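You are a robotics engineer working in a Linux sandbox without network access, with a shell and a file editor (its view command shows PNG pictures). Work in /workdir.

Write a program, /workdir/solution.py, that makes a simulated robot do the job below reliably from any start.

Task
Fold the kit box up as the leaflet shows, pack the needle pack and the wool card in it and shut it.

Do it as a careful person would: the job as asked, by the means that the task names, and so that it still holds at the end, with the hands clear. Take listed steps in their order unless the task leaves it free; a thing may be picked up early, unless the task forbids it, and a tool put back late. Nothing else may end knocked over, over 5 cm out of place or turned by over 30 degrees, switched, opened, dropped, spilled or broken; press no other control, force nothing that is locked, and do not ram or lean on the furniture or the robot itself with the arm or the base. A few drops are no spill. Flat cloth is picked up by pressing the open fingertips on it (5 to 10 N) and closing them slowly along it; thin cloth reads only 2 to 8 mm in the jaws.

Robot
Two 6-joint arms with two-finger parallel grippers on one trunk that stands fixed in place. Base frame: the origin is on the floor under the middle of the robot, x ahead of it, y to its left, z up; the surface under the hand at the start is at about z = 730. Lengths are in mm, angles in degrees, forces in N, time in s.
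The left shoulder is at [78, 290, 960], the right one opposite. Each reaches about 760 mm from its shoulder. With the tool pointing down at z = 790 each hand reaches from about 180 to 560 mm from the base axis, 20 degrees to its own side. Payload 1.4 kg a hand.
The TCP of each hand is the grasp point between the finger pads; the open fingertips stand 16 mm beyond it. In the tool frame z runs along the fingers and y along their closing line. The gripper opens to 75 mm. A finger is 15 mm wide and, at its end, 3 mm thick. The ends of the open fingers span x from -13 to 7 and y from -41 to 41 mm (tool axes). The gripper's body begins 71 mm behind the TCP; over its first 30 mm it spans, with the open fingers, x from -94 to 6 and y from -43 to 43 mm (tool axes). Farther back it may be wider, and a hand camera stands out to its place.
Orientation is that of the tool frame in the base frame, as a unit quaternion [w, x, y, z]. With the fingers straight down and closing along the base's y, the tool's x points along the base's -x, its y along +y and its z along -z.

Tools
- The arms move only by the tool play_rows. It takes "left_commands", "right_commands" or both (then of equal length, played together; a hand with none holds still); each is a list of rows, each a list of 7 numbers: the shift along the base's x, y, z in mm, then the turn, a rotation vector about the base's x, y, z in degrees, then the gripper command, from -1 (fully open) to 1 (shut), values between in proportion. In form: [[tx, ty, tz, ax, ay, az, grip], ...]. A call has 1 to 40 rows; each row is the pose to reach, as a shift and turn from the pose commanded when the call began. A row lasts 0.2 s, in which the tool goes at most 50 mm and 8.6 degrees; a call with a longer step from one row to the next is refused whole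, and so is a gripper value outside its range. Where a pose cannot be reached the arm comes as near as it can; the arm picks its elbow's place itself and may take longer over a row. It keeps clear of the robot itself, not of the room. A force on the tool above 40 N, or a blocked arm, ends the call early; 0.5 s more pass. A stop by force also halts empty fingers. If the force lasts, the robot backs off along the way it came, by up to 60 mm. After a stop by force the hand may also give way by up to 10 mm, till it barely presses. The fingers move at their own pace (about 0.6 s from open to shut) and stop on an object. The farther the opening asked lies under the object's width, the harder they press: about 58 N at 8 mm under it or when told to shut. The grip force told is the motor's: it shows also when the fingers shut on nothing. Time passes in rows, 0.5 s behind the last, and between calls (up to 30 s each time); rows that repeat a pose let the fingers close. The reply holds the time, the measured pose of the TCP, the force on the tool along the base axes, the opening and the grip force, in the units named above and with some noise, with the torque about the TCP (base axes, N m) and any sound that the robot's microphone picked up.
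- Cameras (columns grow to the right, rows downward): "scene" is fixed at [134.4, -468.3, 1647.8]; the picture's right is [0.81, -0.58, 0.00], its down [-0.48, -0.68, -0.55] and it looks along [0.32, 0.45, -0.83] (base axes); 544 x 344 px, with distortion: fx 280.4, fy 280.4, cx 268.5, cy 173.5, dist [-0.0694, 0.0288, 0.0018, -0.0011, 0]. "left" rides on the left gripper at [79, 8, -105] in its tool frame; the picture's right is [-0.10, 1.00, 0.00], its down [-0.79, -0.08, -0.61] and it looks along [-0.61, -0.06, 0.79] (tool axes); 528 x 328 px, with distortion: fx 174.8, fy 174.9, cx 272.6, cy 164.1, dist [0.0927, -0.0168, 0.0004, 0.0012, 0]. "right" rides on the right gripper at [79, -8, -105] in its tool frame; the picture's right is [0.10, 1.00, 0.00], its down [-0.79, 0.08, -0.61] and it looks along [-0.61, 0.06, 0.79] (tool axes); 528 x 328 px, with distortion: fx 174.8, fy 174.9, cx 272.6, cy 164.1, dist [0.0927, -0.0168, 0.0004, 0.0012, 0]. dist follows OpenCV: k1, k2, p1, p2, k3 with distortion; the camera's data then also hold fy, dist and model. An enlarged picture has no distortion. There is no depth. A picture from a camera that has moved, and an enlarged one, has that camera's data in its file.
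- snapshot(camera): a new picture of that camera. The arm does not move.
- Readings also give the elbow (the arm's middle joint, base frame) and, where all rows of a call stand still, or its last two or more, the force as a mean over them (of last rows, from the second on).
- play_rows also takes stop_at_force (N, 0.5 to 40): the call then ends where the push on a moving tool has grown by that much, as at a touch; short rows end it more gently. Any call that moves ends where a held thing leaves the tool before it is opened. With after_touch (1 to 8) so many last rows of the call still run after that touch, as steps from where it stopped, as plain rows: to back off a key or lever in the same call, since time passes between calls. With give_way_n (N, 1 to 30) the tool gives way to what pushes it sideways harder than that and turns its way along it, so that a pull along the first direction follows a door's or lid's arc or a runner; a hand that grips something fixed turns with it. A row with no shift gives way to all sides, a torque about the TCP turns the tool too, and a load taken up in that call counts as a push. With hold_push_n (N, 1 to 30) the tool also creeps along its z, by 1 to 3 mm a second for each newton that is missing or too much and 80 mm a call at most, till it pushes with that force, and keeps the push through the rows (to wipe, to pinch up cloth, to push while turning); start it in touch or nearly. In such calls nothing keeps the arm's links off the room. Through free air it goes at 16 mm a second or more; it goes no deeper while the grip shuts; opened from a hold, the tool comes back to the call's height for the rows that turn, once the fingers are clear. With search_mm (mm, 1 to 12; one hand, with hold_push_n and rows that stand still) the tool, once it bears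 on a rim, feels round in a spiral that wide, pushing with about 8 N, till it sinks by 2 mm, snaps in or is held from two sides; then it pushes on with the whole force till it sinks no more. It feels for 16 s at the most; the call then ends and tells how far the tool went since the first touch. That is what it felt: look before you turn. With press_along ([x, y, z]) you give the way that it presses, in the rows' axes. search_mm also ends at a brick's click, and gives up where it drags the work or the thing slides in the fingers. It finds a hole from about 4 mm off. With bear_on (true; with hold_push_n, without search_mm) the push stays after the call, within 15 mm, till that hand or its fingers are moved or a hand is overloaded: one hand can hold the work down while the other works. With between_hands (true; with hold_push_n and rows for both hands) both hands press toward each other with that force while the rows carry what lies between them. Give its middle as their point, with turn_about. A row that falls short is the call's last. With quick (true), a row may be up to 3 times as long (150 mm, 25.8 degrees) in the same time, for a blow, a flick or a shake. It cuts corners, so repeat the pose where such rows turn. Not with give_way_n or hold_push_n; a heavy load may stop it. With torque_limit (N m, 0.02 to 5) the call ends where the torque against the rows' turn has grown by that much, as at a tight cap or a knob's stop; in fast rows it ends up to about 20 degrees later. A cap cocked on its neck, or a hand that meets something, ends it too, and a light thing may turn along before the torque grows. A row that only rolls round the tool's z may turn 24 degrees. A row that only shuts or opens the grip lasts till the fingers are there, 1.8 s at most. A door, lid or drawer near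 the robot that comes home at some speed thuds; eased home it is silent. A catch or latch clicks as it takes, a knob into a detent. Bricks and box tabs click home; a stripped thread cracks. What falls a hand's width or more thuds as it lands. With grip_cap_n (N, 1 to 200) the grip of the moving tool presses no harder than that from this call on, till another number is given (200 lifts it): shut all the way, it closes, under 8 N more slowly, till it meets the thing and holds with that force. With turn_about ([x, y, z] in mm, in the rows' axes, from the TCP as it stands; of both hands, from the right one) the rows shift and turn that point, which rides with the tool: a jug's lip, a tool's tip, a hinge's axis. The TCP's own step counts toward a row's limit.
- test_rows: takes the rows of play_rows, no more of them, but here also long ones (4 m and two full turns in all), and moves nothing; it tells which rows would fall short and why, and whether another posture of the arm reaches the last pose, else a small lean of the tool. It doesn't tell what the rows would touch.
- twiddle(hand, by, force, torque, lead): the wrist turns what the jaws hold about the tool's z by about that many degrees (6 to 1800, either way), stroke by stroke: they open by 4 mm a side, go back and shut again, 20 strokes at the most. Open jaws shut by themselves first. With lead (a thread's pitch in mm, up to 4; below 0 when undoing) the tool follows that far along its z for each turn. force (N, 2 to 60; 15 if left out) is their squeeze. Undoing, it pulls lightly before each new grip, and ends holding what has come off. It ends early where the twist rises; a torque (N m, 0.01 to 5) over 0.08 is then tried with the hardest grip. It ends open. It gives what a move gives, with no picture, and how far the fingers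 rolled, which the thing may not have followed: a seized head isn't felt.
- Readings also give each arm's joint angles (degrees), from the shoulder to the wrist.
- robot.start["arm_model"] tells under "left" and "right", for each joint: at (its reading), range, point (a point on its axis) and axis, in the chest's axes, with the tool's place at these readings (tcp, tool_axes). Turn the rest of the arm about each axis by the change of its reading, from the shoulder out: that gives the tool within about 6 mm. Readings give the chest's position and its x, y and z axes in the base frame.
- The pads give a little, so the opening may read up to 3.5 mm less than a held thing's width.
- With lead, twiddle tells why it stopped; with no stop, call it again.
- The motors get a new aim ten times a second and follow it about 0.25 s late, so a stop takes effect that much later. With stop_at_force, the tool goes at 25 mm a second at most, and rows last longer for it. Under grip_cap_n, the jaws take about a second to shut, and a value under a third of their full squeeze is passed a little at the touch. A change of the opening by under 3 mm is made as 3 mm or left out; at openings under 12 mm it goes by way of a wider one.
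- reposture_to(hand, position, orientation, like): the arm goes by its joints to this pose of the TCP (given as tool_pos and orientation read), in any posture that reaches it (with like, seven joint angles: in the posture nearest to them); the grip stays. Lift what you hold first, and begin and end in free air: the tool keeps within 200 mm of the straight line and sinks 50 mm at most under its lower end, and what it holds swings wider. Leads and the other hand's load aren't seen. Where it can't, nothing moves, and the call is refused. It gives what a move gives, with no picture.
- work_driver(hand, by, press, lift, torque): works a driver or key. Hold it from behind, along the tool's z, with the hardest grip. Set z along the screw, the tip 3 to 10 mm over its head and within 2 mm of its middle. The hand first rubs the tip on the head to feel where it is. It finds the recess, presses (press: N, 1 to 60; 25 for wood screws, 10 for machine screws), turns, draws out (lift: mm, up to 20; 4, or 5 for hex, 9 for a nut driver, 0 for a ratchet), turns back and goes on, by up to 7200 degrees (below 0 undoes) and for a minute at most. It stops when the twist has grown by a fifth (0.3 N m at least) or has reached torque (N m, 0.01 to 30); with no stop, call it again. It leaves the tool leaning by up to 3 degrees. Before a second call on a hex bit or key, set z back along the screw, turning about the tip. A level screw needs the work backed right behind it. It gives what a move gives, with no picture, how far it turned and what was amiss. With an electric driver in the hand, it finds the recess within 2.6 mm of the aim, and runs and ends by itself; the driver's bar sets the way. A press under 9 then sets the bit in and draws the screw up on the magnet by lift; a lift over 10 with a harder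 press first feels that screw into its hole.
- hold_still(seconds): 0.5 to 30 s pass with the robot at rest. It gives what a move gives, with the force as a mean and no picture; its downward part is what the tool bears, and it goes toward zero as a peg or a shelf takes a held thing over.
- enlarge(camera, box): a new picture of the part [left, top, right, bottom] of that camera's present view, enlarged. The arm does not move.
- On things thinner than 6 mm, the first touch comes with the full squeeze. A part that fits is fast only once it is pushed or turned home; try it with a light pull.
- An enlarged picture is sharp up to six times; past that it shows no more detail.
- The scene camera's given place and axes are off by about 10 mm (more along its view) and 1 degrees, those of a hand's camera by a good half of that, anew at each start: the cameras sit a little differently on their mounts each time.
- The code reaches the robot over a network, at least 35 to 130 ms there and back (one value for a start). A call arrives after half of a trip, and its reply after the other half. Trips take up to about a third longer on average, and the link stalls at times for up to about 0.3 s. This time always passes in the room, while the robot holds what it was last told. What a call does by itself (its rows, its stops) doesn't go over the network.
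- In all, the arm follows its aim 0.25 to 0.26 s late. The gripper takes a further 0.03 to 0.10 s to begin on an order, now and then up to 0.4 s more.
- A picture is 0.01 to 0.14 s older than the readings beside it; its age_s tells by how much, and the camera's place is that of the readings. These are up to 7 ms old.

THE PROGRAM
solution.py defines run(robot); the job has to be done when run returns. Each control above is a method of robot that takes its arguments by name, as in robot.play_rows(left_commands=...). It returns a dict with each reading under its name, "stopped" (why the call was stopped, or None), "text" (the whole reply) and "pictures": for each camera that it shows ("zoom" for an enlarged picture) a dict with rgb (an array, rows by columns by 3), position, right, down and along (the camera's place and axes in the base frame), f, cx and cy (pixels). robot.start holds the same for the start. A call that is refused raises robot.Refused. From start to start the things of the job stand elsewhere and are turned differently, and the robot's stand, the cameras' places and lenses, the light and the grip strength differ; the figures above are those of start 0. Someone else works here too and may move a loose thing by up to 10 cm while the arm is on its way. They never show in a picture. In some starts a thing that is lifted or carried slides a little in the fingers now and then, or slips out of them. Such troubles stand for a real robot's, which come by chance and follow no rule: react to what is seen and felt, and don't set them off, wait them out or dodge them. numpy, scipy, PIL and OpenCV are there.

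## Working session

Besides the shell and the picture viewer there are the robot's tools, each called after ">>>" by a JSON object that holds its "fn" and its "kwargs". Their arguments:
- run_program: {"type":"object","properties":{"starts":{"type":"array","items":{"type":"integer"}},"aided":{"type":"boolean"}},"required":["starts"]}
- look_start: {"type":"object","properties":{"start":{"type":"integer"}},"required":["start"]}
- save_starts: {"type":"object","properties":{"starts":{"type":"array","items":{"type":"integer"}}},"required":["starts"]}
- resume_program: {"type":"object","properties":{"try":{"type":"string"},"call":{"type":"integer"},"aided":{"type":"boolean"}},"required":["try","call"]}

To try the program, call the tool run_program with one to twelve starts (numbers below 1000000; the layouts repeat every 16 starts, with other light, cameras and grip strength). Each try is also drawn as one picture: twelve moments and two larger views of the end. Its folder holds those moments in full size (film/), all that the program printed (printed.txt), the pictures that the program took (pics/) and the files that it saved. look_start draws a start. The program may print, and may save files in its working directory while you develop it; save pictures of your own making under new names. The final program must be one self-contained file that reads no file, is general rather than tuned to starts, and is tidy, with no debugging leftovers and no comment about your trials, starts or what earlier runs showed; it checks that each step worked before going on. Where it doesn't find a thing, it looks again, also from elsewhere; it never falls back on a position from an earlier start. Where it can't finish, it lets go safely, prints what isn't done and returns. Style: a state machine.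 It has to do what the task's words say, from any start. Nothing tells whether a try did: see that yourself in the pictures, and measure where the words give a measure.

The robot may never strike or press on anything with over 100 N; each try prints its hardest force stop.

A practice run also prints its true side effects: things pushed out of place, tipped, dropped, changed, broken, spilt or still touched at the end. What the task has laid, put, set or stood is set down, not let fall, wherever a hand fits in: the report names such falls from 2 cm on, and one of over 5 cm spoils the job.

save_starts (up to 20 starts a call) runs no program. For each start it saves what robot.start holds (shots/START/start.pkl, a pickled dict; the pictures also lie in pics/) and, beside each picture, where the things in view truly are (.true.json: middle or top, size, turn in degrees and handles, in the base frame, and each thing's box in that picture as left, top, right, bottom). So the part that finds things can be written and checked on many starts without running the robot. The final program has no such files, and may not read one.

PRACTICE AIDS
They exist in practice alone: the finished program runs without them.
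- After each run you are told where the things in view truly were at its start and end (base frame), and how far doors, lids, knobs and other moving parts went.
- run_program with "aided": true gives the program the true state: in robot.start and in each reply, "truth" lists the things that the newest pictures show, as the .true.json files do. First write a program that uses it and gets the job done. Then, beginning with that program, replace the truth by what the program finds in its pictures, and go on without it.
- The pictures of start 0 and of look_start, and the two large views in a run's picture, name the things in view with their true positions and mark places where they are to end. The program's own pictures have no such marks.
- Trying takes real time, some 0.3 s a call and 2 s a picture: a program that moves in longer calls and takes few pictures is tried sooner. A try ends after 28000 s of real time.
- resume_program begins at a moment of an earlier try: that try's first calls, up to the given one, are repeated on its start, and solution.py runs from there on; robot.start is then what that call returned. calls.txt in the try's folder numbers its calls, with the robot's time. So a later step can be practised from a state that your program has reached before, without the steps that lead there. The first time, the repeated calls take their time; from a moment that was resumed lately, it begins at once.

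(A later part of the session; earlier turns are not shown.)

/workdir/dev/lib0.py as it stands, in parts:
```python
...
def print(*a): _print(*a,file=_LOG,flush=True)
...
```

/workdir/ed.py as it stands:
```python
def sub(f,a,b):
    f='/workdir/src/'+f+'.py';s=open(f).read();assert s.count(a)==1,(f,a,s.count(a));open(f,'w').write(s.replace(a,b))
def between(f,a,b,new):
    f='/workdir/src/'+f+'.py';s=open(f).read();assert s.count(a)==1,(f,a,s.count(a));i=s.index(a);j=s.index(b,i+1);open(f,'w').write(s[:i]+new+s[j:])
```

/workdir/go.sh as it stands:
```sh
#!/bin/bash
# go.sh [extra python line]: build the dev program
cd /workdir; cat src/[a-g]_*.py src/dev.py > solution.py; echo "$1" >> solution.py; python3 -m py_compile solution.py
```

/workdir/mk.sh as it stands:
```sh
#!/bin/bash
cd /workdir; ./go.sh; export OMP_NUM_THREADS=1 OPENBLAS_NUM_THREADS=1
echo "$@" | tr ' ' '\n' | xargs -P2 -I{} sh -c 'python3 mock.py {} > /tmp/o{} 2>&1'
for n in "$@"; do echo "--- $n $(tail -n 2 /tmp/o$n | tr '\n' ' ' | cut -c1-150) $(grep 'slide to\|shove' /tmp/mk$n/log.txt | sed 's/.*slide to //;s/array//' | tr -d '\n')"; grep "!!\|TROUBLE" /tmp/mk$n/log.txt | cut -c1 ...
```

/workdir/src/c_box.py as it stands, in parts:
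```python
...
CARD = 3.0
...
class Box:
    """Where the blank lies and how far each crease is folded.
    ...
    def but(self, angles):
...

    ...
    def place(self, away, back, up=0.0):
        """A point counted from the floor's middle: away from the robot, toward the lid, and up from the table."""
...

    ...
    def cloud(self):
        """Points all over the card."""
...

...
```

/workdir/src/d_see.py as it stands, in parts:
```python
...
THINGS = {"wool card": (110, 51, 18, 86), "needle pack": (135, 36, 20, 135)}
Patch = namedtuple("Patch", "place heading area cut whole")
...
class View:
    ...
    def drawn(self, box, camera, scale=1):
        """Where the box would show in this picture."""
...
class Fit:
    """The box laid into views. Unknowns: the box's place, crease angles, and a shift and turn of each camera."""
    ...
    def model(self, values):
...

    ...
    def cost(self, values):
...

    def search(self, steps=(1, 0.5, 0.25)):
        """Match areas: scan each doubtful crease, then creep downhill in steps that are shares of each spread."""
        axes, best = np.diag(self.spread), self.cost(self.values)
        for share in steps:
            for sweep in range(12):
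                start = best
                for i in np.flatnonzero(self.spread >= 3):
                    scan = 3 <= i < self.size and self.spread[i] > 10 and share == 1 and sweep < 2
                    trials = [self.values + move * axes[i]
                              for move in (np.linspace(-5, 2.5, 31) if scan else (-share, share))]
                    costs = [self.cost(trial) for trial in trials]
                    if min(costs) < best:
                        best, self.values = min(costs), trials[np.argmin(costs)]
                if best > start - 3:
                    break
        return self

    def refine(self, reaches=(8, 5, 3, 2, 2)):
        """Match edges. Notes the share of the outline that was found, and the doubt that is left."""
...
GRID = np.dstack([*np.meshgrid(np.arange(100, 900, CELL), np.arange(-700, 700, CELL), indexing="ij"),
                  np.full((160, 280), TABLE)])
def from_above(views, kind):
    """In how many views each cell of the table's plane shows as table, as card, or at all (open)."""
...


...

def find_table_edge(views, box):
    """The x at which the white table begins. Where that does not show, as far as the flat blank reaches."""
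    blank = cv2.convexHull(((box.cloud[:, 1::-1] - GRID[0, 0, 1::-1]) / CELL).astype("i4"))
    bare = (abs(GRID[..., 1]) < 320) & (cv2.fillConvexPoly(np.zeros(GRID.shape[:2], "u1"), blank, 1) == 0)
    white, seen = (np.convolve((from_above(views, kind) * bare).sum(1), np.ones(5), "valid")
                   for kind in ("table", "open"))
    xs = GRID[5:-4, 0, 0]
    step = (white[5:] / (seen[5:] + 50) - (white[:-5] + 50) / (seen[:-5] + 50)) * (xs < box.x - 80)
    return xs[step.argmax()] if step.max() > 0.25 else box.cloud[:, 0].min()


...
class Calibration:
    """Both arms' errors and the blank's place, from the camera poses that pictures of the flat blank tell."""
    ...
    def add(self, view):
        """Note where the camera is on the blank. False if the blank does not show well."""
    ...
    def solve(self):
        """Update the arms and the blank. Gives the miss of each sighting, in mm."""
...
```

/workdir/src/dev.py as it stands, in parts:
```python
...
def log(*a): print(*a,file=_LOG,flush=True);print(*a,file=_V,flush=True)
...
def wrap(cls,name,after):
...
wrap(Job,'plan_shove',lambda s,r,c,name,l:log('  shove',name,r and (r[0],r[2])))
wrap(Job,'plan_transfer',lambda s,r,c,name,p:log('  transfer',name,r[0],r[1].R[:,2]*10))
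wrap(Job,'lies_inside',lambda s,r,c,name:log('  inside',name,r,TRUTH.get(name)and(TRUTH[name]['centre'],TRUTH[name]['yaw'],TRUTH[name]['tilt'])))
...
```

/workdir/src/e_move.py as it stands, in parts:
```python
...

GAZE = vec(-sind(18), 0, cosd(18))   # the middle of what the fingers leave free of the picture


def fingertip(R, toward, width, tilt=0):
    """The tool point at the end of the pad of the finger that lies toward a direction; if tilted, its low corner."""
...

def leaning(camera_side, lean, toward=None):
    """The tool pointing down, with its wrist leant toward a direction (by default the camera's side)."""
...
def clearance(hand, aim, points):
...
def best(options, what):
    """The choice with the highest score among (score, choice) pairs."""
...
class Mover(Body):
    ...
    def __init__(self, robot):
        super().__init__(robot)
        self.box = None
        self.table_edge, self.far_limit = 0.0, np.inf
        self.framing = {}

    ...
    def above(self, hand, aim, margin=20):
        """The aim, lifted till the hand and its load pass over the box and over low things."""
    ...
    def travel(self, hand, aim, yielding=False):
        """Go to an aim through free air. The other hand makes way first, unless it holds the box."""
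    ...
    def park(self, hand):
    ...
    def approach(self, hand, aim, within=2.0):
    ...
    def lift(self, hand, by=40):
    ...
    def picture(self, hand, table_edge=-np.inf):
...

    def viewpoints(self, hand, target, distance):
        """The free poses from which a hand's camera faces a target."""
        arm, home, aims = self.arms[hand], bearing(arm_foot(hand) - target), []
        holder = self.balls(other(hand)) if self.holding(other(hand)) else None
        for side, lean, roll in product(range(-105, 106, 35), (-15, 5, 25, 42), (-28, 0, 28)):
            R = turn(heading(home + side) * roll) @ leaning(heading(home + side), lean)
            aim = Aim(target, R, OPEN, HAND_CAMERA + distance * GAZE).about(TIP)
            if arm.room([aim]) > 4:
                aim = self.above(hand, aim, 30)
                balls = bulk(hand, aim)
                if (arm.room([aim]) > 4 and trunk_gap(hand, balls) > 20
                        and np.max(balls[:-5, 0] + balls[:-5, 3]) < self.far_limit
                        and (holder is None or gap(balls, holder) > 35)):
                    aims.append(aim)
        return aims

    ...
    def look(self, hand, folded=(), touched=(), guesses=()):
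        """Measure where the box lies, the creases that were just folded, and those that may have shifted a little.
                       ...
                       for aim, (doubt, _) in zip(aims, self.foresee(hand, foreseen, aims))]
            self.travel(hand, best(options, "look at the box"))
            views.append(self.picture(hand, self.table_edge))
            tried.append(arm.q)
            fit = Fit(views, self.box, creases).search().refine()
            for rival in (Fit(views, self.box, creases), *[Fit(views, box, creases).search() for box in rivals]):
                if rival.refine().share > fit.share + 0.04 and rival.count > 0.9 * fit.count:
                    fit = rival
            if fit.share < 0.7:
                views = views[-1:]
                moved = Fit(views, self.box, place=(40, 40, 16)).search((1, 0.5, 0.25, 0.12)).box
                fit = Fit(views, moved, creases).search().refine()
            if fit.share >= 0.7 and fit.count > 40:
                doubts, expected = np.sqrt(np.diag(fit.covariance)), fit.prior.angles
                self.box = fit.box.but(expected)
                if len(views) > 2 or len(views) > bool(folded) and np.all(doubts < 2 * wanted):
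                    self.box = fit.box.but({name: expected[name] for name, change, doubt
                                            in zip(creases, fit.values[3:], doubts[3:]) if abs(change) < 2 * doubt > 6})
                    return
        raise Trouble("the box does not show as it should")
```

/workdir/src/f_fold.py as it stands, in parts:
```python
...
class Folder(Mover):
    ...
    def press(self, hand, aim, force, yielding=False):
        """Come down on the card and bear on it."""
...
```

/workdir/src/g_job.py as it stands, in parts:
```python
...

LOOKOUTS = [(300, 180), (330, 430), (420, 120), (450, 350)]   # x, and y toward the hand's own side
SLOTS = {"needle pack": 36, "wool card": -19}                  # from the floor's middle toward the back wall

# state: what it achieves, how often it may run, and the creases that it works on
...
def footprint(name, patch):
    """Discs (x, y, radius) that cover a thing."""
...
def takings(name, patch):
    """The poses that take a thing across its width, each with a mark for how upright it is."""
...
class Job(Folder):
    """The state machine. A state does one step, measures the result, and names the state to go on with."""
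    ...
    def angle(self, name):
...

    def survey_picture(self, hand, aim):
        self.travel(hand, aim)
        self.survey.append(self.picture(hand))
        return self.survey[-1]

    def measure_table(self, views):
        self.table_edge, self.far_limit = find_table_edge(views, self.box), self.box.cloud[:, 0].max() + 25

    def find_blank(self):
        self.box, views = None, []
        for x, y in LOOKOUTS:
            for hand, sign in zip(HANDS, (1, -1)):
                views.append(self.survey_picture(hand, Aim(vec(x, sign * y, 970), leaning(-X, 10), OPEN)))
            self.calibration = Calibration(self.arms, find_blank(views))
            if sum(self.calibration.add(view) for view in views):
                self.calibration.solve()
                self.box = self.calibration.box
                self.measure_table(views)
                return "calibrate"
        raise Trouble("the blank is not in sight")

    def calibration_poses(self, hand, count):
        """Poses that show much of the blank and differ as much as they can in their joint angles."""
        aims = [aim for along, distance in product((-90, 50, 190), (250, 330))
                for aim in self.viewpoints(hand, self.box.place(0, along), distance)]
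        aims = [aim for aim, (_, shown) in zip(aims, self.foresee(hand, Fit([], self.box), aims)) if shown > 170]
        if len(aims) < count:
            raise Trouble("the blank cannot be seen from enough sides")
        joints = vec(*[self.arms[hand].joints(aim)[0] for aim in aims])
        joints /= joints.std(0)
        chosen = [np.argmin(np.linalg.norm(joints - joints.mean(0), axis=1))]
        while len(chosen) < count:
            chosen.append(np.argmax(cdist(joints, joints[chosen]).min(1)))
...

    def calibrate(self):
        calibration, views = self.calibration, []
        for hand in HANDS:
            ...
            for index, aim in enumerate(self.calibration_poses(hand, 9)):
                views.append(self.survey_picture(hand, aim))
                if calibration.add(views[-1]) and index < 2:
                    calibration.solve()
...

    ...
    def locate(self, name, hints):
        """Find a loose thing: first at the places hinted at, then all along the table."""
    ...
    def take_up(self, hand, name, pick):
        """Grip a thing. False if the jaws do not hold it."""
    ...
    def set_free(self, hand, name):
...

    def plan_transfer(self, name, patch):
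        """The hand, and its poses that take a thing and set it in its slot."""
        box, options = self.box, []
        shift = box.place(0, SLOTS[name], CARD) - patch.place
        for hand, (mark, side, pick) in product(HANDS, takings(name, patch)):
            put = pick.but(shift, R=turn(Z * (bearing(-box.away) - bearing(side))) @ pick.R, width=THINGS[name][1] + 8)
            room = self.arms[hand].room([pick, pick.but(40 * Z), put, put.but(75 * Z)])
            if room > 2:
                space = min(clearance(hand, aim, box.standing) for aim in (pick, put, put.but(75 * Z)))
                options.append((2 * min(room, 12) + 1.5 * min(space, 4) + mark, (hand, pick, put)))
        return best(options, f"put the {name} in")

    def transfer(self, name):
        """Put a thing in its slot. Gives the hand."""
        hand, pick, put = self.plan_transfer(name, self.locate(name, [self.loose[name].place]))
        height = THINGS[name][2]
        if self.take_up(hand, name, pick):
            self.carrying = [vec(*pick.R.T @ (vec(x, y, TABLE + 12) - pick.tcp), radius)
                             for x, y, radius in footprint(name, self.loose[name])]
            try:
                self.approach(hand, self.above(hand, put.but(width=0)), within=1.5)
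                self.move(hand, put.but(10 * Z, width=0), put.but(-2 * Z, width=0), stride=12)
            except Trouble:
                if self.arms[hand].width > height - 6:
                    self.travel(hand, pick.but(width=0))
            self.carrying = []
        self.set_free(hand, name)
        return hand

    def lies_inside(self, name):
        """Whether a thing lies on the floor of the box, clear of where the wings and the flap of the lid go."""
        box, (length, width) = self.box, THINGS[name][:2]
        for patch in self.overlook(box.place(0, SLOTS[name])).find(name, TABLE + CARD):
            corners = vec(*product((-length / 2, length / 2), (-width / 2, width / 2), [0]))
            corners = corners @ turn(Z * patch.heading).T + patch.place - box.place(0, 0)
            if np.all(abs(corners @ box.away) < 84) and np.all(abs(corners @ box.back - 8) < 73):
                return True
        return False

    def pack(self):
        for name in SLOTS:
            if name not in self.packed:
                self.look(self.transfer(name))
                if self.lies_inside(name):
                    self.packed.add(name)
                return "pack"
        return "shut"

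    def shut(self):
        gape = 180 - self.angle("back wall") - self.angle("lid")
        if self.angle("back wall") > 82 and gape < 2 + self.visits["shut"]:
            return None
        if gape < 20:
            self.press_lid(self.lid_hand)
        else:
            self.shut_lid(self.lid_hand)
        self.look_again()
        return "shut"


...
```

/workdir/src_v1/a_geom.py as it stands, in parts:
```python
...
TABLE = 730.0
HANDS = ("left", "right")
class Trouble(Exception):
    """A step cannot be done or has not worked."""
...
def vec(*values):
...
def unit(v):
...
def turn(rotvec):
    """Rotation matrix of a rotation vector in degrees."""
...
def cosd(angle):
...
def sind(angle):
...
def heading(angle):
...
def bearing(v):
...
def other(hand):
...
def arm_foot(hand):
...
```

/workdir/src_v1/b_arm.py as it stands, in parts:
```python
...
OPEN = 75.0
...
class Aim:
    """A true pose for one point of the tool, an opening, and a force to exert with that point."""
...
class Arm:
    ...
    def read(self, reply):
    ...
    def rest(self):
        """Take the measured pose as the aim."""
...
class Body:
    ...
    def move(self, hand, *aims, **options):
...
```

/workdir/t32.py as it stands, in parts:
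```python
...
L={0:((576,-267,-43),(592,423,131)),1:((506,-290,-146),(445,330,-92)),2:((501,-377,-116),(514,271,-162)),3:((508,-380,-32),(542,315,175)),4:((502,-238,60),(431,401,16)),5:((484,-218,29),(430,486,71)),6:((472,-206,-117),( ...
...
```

```bash
cd /workdir && cat runs/091_start24/log.txt
```

```text
resumed /workdir/runs/085_start24/st_1424.9.pkl
== lid_creases #672 t=1424.9 real=0 [404, 51] 176.0 t0 fw=90 iw=96 lbe=92 lfe=90 ls=89 rbe=90 rfe=90 rs=89 wt=84
== back_wall #672 t=1424.9 real=0 [404, 51] 176.0 t0 fw=90 iw=96 lbe=92 lfe=90 ls=89 rbe=90 rfe=90 rs=89 wt=84
  stroke lf r cam-1 tilt0 roll33 d10 peak40 N23 room31
  see r (414,49,176) err[ 9.3 -2.8 -0.5] lf=15/16 q0.97/257/2
  stroke lf r cam-1 tilt0 roll33 d11 peak57 N23 room31
  see r (415,49,175) err[ 9.7 -2.8 -0.5] lf=27/27 q0.97/258/2
  raise_lid #716-736
  see r (415,51,176) err[ 9.3 -2.3 -1. ] bw=41/40 lf=4/4 l=0/1 q0.97/335/2
  lead #743-750
  see r (414,47,176) err[13.4 13.9 -0.7] l=1/0 q0.91/277/2 TIP 38
  stroke llw r cam+1 tilt0 roll33 d10 peak40 N22 room29
  see r (414,49,175) err[13.3 14.4 -1.1] llw=16/16 q0.92/208/2 TIP 37
  stroke llw r cam+1 tilt0 roll33 d21 peak66 N23 room32
  see r (412,50,173) err[13.8 13.7 -1.6] llw=29/30 q0.93/248/2 TIP 36
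  stroke llw r cam+1 tilt0 roll45 d22 peak156 N22 room39
  see r (411,49,174) err[12.7 12.9 -1.4] llw=80/78 q0.98/251/2 TIP 36
  stroke llw r cam+1 tilt0 roll45 d44 peak167 N23 room39
  see r (411,49,173) err[12.9 13.4 -1.5] llw=100/98 q0.95/257/2 TIP 36
  lead #844-851
  see r (475,46,176) err[14.  11.1 -1.1] q0.96/144/1 TIP 36
  stroke rlw r cam+1 tilt0 roll33 d10 peak40 N23 room6
  see r (473,46,176) err[13.5 10.4 -0.8] rlw=19/17 q0.97/462/3 TIP 36
  stroke rlw r cam-1 tilt0 roll33 d22 peak70 N23 room5
  see r (474,46,176) err[13.8  9.6 -0.8] rlw=32/32 q0.97/326/2 TIP 36
  stroke rlw r cam+1 tilt28 roll39 d23 peak153 N23 room7
  see r (480,45,175) err[14.8  9.8 -1.5] rlw=85/84 q0.88/353/2 TIP 36
  stroke rlw r cam-1 tilt0 roll33 d44 peak167 N23 room4
  see r (479,45,175) err[13.8 10.2 -1.1] rlw=96/97 q0.90/444/3 TIP 36
  lead #946-952
  see r (419,28,178) err[13.3 11.1 -0.4] q0.83/144/1 TIP 35
  stroke lf r cam-1 tilt0 roll33 d15 peak49 N23 room33
  see r (418,30,177) err[12.4 10.7 -0.8] lf=16/16 q0.79/266/2 TIP 35
  stroke lf r cam-1 tilt0 roll33 d23 peak68 N23 room31
  see r (420,32,177) err[14.1 11.9 -1.1] lf=30/32 q0.90/276/2 TIP 35
  stroke lf r cam-1 tilt0 roll33 d24 peak128 N23 room30
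  see r (419,32,177) err[12.9 11.9 -1.1] lf=74/75 q0.90/437/3 TIP 35
  lead #1017-1024
  see r (420,30,177) err[11.7 -1.6 -0.7] llw=100/96 rlw=96/97 lf=74/75 l=-1/0 q0.92/407/3
== pack #1032 t=2126.0 real=320 [408, 32] 178.0 t0 bw=36 fw=90 iw=96 lbe=90 lfe=90 llw=96 ls=89 lf=75 rbe=89 rfe=90 rlw=97 rs=89 wt=84
  found needle pack [ 668.8 -334.3] 149 [ 9.8 -8.3 -0.9] calls 3
  transfer needle pack right [ 4.9 -1.5 -8.6]
  see r (421,28,177) err[12.5 -3.7 -0.9] q0.86/128/1
  inside needle pack True ([402.0, -3.0, 743.0], 178.0, 0)
  found wool card [596.7 347.7] 106 [18.7 -4.3 -0.3] calls 6
  transfer wool card left [ 1.8 -1.3 -9.8]
  see l (421,28,177) err[12.9 -4.1 -0.7] q1.00/87/1
  inside wool card True ([412.0, 51.0, 742.0], -2.0, 0)
== shut #1085 t=2219.1 real=351 [408, 32] 178.0 t0 bw=36 fw=90 iw=96 lbe=90 lfe=90 llw=96 ls=89 lf=75 rbe=86 rfe=90 rlw=97 rs=89 wt=84
  shut_lid #1085-1116
  see l (421,26,178) err[13.2 -3.2 -0.5] bw=88/88 l=92/95 q0.94/306/2
END None #1126 t=2294.8 real=384 [408, 29] 179.0 t0 bw=88 fw=90 iw=95 lbe=90 lfe=90 llw=96 ls=90 l=95 lf=85 rbe=90 rfe=90 rlw=97 rs=90 wt=84 ([411.0, 48.0, 742.0], -1.0) ([403.0, -8.0, 743.0], 179.0)
```

```bash
cd /workdir && python3 - <<'EOF'
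from ed import *
sub('d_see','''    def search(self, steps=(1, 0.5, 0.25)):''','''    def is_sound(self):
        """Whether most of the outline was found, and little bare table shows inside it."""
        box, cameras = self.model(self.values)
        inside = [(view.drawn(box, camera), view) for view, camera in zip(self.views, cameras)]
        table, card = (sum(np.count_nonzero(drawn & getattr(view, kind)) for drawn, view in inside)
                       for kind in ("table", "card"))
        return self.share >= 0.7 and table < 0.25 * card

    def search(self, steps=(1, 0.5, 0.25)):''')
sub('d_see','''def find_table_edge(views, box):''','''def find_moved(views, boxes):
    """Of these boxes, shifted and turned by up to a hand's breadth or so, the one that covers the card best."""
    fits = [Fit(views, box, place=(40, 40, 16)).search((1, 0.5, 0.25, 0.12)) for box in boxes]
    return min(fits, key=lambda fit: fit.cost(fit.values)).box


def find_lost(views, box):
    """A partly folded box anywhere on the table."""
    evidence = cv2.blur(from_above(views, "card") - from_above(views, "table"), (31, 31))
    x, y, _ = GRID.reshape(-1, 3)[evidence.argmax()] - box.cloud.mean(0) + box.place(0, 0)
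    return find_moved(views, [box, *[Box(x, y, box.yaw + turned, box.angles) for turned in (-50, 0, 50)]])


def find_table_edge(views, box):''')
sub('e_move','''            if fit.share < 0.7:
                views = views[-1:]
                moved = Fit(views, self.box, place=(40, 40, 16)).search((1, 0.5, 0.25, 0.12)).box
                fit = Fit(views, moved, creases).search().refine()
            if fit.share >= 0.7 and fit.count > 40:
''','''            if not fit.is_sound():
                views = views[-1:]
                fit = Fit(views, find_moved(views, [self.box, *rivals]), creases).search().refine()
            if fit.is_sound() and fit.count > 40:
''')
sub('e_move','''        raise Trouble("the box does not show as it should")''','''        self.box = find_lost([self.lookout(*post) for post in LOOKOUTS], self.box)
        raise Trouble("the box does not show as it should")''')
sub('e_move','''    def viewpoints(self''','''    def lookout(self, hand, x, y):
        """A picture from high above the table."""
        self.travel(hand, Aim(vec(x, y if hand == "left" else -y, 970), leaning(-X, 10), OPEN))
        return self.picture(hand, self.table_edge)

    def viewpoints(self''')
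sub('e_move','''GAZE = vec(-sind(18), 0, cosd(18))   # the middle of what the fingers leave free of the picture
''','''GAZE = vec(-sind(18), 0, cosd(18))   # the middle of what the fingers leave free of the picture
LOOKOUTS = [(hand, x, y) for x, y in ((300, 180), (330, 430), (420, 120), (450, 350)) for hand in HANDS]
''')
sub('g_job','''LOOKOUTS = [(300, 180), (330, 430), (420, 120), (450, 350)]   # x, and y toward the hand's own side
SLOTS = {"needle pack": 36, "wool card": -19}                  # from the floor's middle toward the back wall
''','''SLOTS = {"needle pack": 36, "wool card": -19}   # from the floor's middle toward the back wall
''')
between('g_job','''    def survey_picture''','''    def measure_table''','')
between('g_job','''    def find_blank(self):''','''    def calibration_poses''','''    def find_blank(self):
        self.box, self.table_edge, views = None, -np.inf, []
        for posts in zip(LOOKOUTS[::2], LOOKOUTS[1::2]):
            views += [self.lookout(*post) for post in posts]
            self.calibration = Calibration(self.arms, find_blank(views))
            if sum(self.calibration.add(view) for view in views):
                self.calibration.solve()
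                self.box, self.survey = self.calibration.box, views
                self.measure_table(views)
                return "calibrate"
        raise Trouble("the blank is not in sight")

''')
sub('g_job','''                views.append(self.survey_picture(hand, aim))
''','''                self.travel(hand, aim)
                views.append(self.picture(hand))
''')
sub('g_job','''        self.measure_table(views)
        return "find_things"''','''        self.survey += views
        self.measure_table(views)
        return "find_things"''')
sub('e_move','''self.table_edge, self.far_limit = 0.0, np.inf''','''self.table_edge, self.far_limit = -np.inf, np.inf''')
between('g_job','''    def plan_transfer''','''    def lies_inside''','''    def plan_transfer(self, name, patch):
        """The hand, and its poses that take a thing and set it in its slot. None if the thing is out of reach."""
        box, options = self.box, []
        shift = box.place(0, SLOTS[name], CARD) - patch.place
        for hand, (mark, side, pick) in product(HANDS, takings(name, patch)):
            put = pick.but(shift, R=turn(Z * (bearing(-box.away) - bearing(side))) @ pick.R, width=THINGS[name][1] + 8)
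            room = self.arms[hand].room([pick, pick.but(40 * Z), put, put.but(75 * Z)])
            if room > 2:
                space = min(clearance(hand, aim, box.standing) for aim in (pick, put, put.but(75 * Z)))
                options.append((2 * min(room, 12) + 1.5 * min(space, 4) + mark, (hand, pick, put)))
        return best(options, f"put the {name} in") if options else None

    def draw_near(self, name, patch):
        """Bear on the top of a thing with a fingertip, and drag it toward where the hand works best."""
        hand, options = "left" if patch.place[1] > 0 else "right", []
        way = unit((arm_foot(hand) + 380 * X - patch.place) * (1, 1, 0))
        for (x, y, _), lean in product(footprint(name, patch)[1:4], (0, 15, 30, 45)):
            top = vec(x, y, TABLE + THINGS[name][2])
            R = leaning(unit((arm_foot(hand) - top) * (1, 1, 0)), lean)
            aim = Aim(top, R, 0, fingertip(R, X, 0, lean))
            room = self.arms[hand].room([aim.but(force=-8 * Z), aim.but(40 * Z), aim.but(70 * way)])
            if room > 3:
                options.append((min(room, 20) - 0.1 * lean, aim))
        aim = best(options, f"reach the {name}")
        self.park(other(hand))
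        self.press(hand, aim, 8)
        self.move(hand, aim.but(70 * way, force=3 * way - 8 * Z), stride=10)
        self.arms[hand].rest()
        self.lift(hand)

    def transfer(self, name, hand, pick, put):
        """Put a thing in its slot, or back where it lay if the way is barred."""
        if self.take_up(hand, name, pick):
            self.carrying = [vec(*pick.R.T @ (vec(x, y, TABLE + 12) - pick.tcp), radius)
                             for x, y, radius in footprint(name, self.loose[name])]
            try:
                self.approach(hand, self.above(hand, put.but(width=0)), within=1.5)
                self.move(hand, put.but(10 * Z, width=0), put.but(-2 * Z, width=0), stride=12)
            except Trouble:
                if self.arms[hand].width > THINGS[name][2] - 6:
                    self.travel(hand, pick.but(width=0))
            finally:
                self.carrying = []
        self.set_free(hand, name)
        self.look(hand)

''')
between('g_job','''    def pack(self):''','''    def shut(self):''','''    def pack(self):
        missing = [name for name in SLOTS if name not in self.packed]
        if self.angle("tipped"):
            return "lid_creases"
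        if not missing:
            return "shut"
        name = missing[0]
        patch = self.locate(name, [self.loose[name].place, self.box.place(0, SLOTS[name])])
        plan = self.plan_transfer(name, patch)
        if plan:
            self.transfer(name, *plan)
            if self.lies_inside(name):
                self.packed.add(name)
        else:
            self.draw_near(name, patch)
        return "pack"

''')
sub('dev',"""log('  transfer',name,r[0],r[1].R[:,2]*10))""","""log('  transfer',name,r and (r[0],r[1].R[:,2]*10)))
wrap(Job,'draw_near',lambda s,r,c,name,p:log('  draw_near',name,f'#{c}-{s.calls}'))""")
EOF
grep -n "self.survey\b" src/g_job.py; cat t32.py; grep -n "found\|transfer\|TROUBLE" runs/08[67]_start40/log.txt | head; ls runs | grep start40
```

```text
47:        self.calibration, self.survey = None, []
100:                self.box, self.survey = self.calibration.box, views
134:        self.survey += views
140:            patches = [patch for view in self.survey for patch in view.find(name) if patch.whole or patch.cut]
193:        bare = from_above(self.survey, "table") > 0.5 + 0.2 * from_above(self.survey, "open")
import glob,sys
exec(open('/workdir/t26.py').read().split("if __name__")[0])
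L={0:((576,-267,-43),(592,423,131)),1:((506,-290,-146),(445,330,-92)),2:((501,-377,-116),(514,271,-162)),3:((508,-380,-32),(542,315,175)),4:((502,-238,60),(431,401,16)),5:((484,-218,29),(430,486,71)),6:((472,-206,-117),(490,497,-166)),7:((560,-330,102),(488,358,-7)),8:((659,-326,150),(578,352,-74)),9:((400,-234,-7),(466,472,154)),10:((587,-294,-75),(600,351,-35)),11:((476,-303,166),(447,360,-44)),12:((486,-282,149),(454,383,6)),13:((436,-327,-57),(612,381,-78)),14:((579,-345,-76),(528,324,37)),15:((490,-221,-45),(515,435,-1))}
def packstate(d):
    t=[l.split()[3] for l in open(d+'/calls_log.txt') if l.startswith('STATE pack')][0]
    return load(glob.glob(f'{d}/st_{float(t):.1f}.pkl')[0])
J=packstate('/workdir/runs/085_start23');M=packstate('/workdir/runs/085_start24')
Job.plan_transfer=Job.plan_transfer.__closure__[1].cell_contents if not callable(Job.plan_transfer.__closure__[0].cell_contents) else [c.cell_contents for c in Job.plan_transfer.__closure__ if c.cell_contents.__name__=='plan_transfer'][0]
if __name__=='__main__':
  for n,(a,b) in L.items():
    j=M if n in(3,5,8) else J;out=[]
    for name,(x,y,yaw) in (('needle pack',a),('wool card',b)):
        s=''
        for r,ang in [(0,0)]+[(100,k) for k in range(0,360,45)]:
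            p=vec(x,y,TABLE)+r*heading(ang)
            try: h,pick,put=j.plan_transfer(name,Patch(p,yaw,0,0,1));s+=f"{h[0]}{np.degrees(np.arccos(-pick.R[2,2])):02.0f} "
            except Trouble: s+='--- '
        out.append(s)
    print(n,*out,sep=' | ')
6:  found wool card [594.3 346.1] 105 [16.3 -5.9 -1.1] calls 3
7:  found needle pack [ 667.6 -335. ] 149 [ 8.6 -9.  -0.7] calls 3
9:  found needle pack [ 669.5 -336.3] 149 [ 10.5 -10.3  -1.1] calls 4
11:  found needle pack [ 734.8 -277.3] 155 [ 11.8 -11.3  -1.4] calls 14
12:  found needle pack [ 733.2 -276.8] 155 [ 10.2 -10.8  -1.4] calls 13
13:  found needle pack [ 736.1 -280. ] 154 [ 13.1 -14.   -1.9] calls 3
14:  found needle pack [ 733.4 -276. ] 155 [ 10.4 -10.   -1.1] calls 13
15:  found needle pack [ 734.5 -276.5] 155 [ 11.5 -10.5  -1. ] calls 11
16:  found needle pack [ 733.3 -275.6] 155 [10.3 -9.6 -0.6] calls 13
17:  found needle pack [ 736.6 -280. ] 154 [ 13.6 -14.   -1.6] calls 3
087_start40
```

```bash
cd /workdir && ./go.sh && cat t26.py | head -20 && python3 - <<'EOF'
import re
s=open('/workdir/t32.py').read()
s=s[:s.index("if __name__")]+'''
class Done(Exception): pass
def press(s,hand,aim,f): raise Done(aim)
Job.press=press;Job.park=lambda s,h:None
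for j in(J,M): j.box.angles.setdefault('tipped',0.)
for n,(a,b) in L.items():
    j=M if n in(3,5,8) else J;out=[]
    for name,(x,y,yaw) in (('needle pack',a),('wool card',b)):
        s=''
        for r,ang in [(100,k) for k in range(0,360,45)]:
            p=vec(x+10,y,TABLE)+r*heading(ang);k=0
            while k<3:
                P=Patch(p,yaw,0,0,1)
                if j.plan_transfer(name,P): break
                try: j.draw_near(name,P)
                except Done as e: k+=1;p=p+62*unit((arm_foot('left' if p[1]>0 else 'right')+380*X-p)*(1,1,0))
                except Trouble: k=9
            s+=str(k)
        out.append(s)
    print(n,*out,sep=' | ')
'''
open('/workdir/t37.py','w').write(s)
EOF
python3 t37.py
```

```text
import os,sys
os.chdir('/tmp');exec(open('/workdir/solution.py').read().split('def run(robot):\n    global JOB')[0])
def load(f):
    d,T=pickle.load(open(f,'rb'));j=Job.__new__(Job);vars(j).update(unplain(d));return j
if __name__=='__main__':
    j=load('/workdir/runs/072_start15/st_1006.0.pkl');box=j.box;hand='right';arm=j.arms[hand]
    flap=box.flap('inner wall',-20*box.away);along=np.cross(Z,flap.out)
    others=box.standing[np.linalg.norm(np.cross(box.standing-flap.point,along),axis=1)>58]
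    for facing,tilt,roll in product((1,-1),(0,15,28),(38,33,28)):
        s=Stroke(flap,facing*along,tilt,roll,160,8)
        loaded=[s.opened,s.way[len(s.way)//2],s.way[-1],s.released];free=[s.opened.but(55*Z,force=(0,0,0)),s.clear]
        if min(arm.joints(a)[1] for a in loaded+free)>0:
            loaded=[arm.bearable(a) for a in loaded]
            print(facing,tilt,roll,round(arm.room(loaded+free)),[round(-a.force[2]) for a in loaded],[round(clearance(hand,a,others)) for a in(s.opened,s.released)])  File "/workdir/t37.py", line 2
    exec(open('/workdir/t26.py').read().split("
                                              ^
SyntaxError: unterminated string literal (detected at line 2)
```

```bash
cd /workdir && python3 - <<'EOF'
s=open('/workdir/t32.py').read();t=open('/workdir/t37.py').read()
open('/workdir/t37.py','w').write(s[:s.rindex("if __name__")]+t[t.index('\nclass Done'):])
EOF
python3 t37.py
```

```text
0 | 00000000 | 11000000
1 | 00000000 | 00000000
2 | 00000000 | 00000000
3 | 00000000 | 00000000
4 | 00000000 | 00000000
5 | 00000000 | 00000000
6 | 00000000 | 00000000
7 | 00000000 | 00000000
8 | 91000001 | 11000000
9 | 00000000 | 00000000
10 | 11000000 | 10000000
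11 | 00000000 | 00000000
12 | 00000000 | 00000000
13 | 00000000 | 21000001
14 | 10000000 | 00000000
15 | 00000000 | 00000000
```

```bash
cd /workdir && python3 - <<'EOF'
from ed import *
sub('g_job','''        for (x, y, _), lean in product(footprint(name, patch)[1:4], (0, 15, 30, 45)):
            top = vec(x, y, TABLE + THINGS[name][2])
''','''        _, _, height, length = THINGS[name]
        for along, lean in product(np.linspace(-0.38, 0.38, 5), (0, 15, 30, 45)):
            top = patch.place + along * length * heading(patch.heading) + height * Z
''')
sub('g_job','''options.append((min(room, 20) - 0.1 * lean, aim))''','''options.append((min(room, 20) - 0.1 * lean - 20 * abs(along), aim))''')
EOF
./go.sh; python3 t37.py | grep '[1-9].*|.*[1-9]'; ./mk.sh 8 3 6 2>&1 | tail; ./go.sh; cat sm.py
```

```text
8 | 21000001 | 11000000
10 | 11000000 | 10000000
13 | 00000000 | 21000001
14 | 10000000 | 00000000
--- 8 The box is folded, packed and shut. mock ok 909 calls  (390,120,177)(475,80,177)(412,-50,177)(412,50,177)
--- 3 The box is folded, packed and shut. mock ok 878 calls  (375,90,177)(460,70,177)(405,20,177)
    !! left near body -6 arrange_for/arrange/slide 1336
    !! left near body -8 look/park/travel 1063
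--- 6 The box is folded, packed and shut. mock ok 864 calls    shove needle pack ('right', ([   0., -100.,    0.]))(400,110,3)(402,50,3)(392,-30,3)
import sys,glob,re,collections
# sm.py RUN : short account of each try
for d in sorted(glob.glob(f'/workdir/runs/{sys.argv[1]}*'),key=lambda d:int(d.split('start')[-1])):
    L=open(d+'/log.txt').read().split('\n');out=[];st=None;c=collections.Counter();errs=[];qs=[]
    def flush():
        if st: out.append(st[:5]+':'+','.join(f'{k}{v if v>1 else ""}' for k,v in c.items()))
        c.clear()
    T=[]
    for l in L:
        w=l.split()
        if not w: continue
        if w[0]=='==': flush();st=w[1] if w[1] not in('find_blank','calibrate','find_things') else None
        elif w[0]=='stroke': c[w[1]]+=1
        elif w[0] in('slide','sweep_side','fold_ear','pull_front','bend_wall_top','lock_front','raise_lid','lead','shut_lid','shove','transfer'): c[w[0][:3]+w[0].partition('_')[2][:1]]+=1
        elif w[0]=='TROUBLE':
            m=re.match(r".*?\(['\"](.*?)['\"]\).*?\[(.*)\]",l);T.append((m.group(1)[:38]+'@'+'/'.join(x.strip(" '") for x in m.group(2).split(',') if not x.strip(" '").startswith(('w:','move','play')))) if m else l[:150])
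        elif w[0]=='NOTE':
            k='blk' if 'blocked' in l else 'F40' if '40 N' in l else 'body' if 'body' in l else 'click'*l.count('click')+('P' if 'press' in l else '') if 'click' in l else 'thud' if 'thud' in l else 'note';c[k]+=1
        elif w[0]=='see':
            m=re.search(r'err\[(.*?)\]',l)
            if m: errs.append([float(x) for x in m.group(1).split()])
            qs.append(float(re.search(r' q([\d.]+)',l).group(1)))
        elif w[0]=='edge': out.append('edge'+w[1][:3])
        elif w[0]=='inside' and 'False' in l: c['OUT']+=1
    flush()
    import numpy as np
    e=np.array(errs) if errs else np.zeros((1,3))
    print(d.split('/')[-1],' '.join(out),'| err',np.median(e,0)[:2].round(),'sd',e.std(0)[:2].round(1),'q',min(qs or [0]))
    for t,n in collections.Counter(T).items(): print('    T',n,t)
    print('   ',[l for l in L if l.startswith('END')][-1][:230] if any(l.startswith('END') for l in L) else 'NO END '+L[-2][:100])
```

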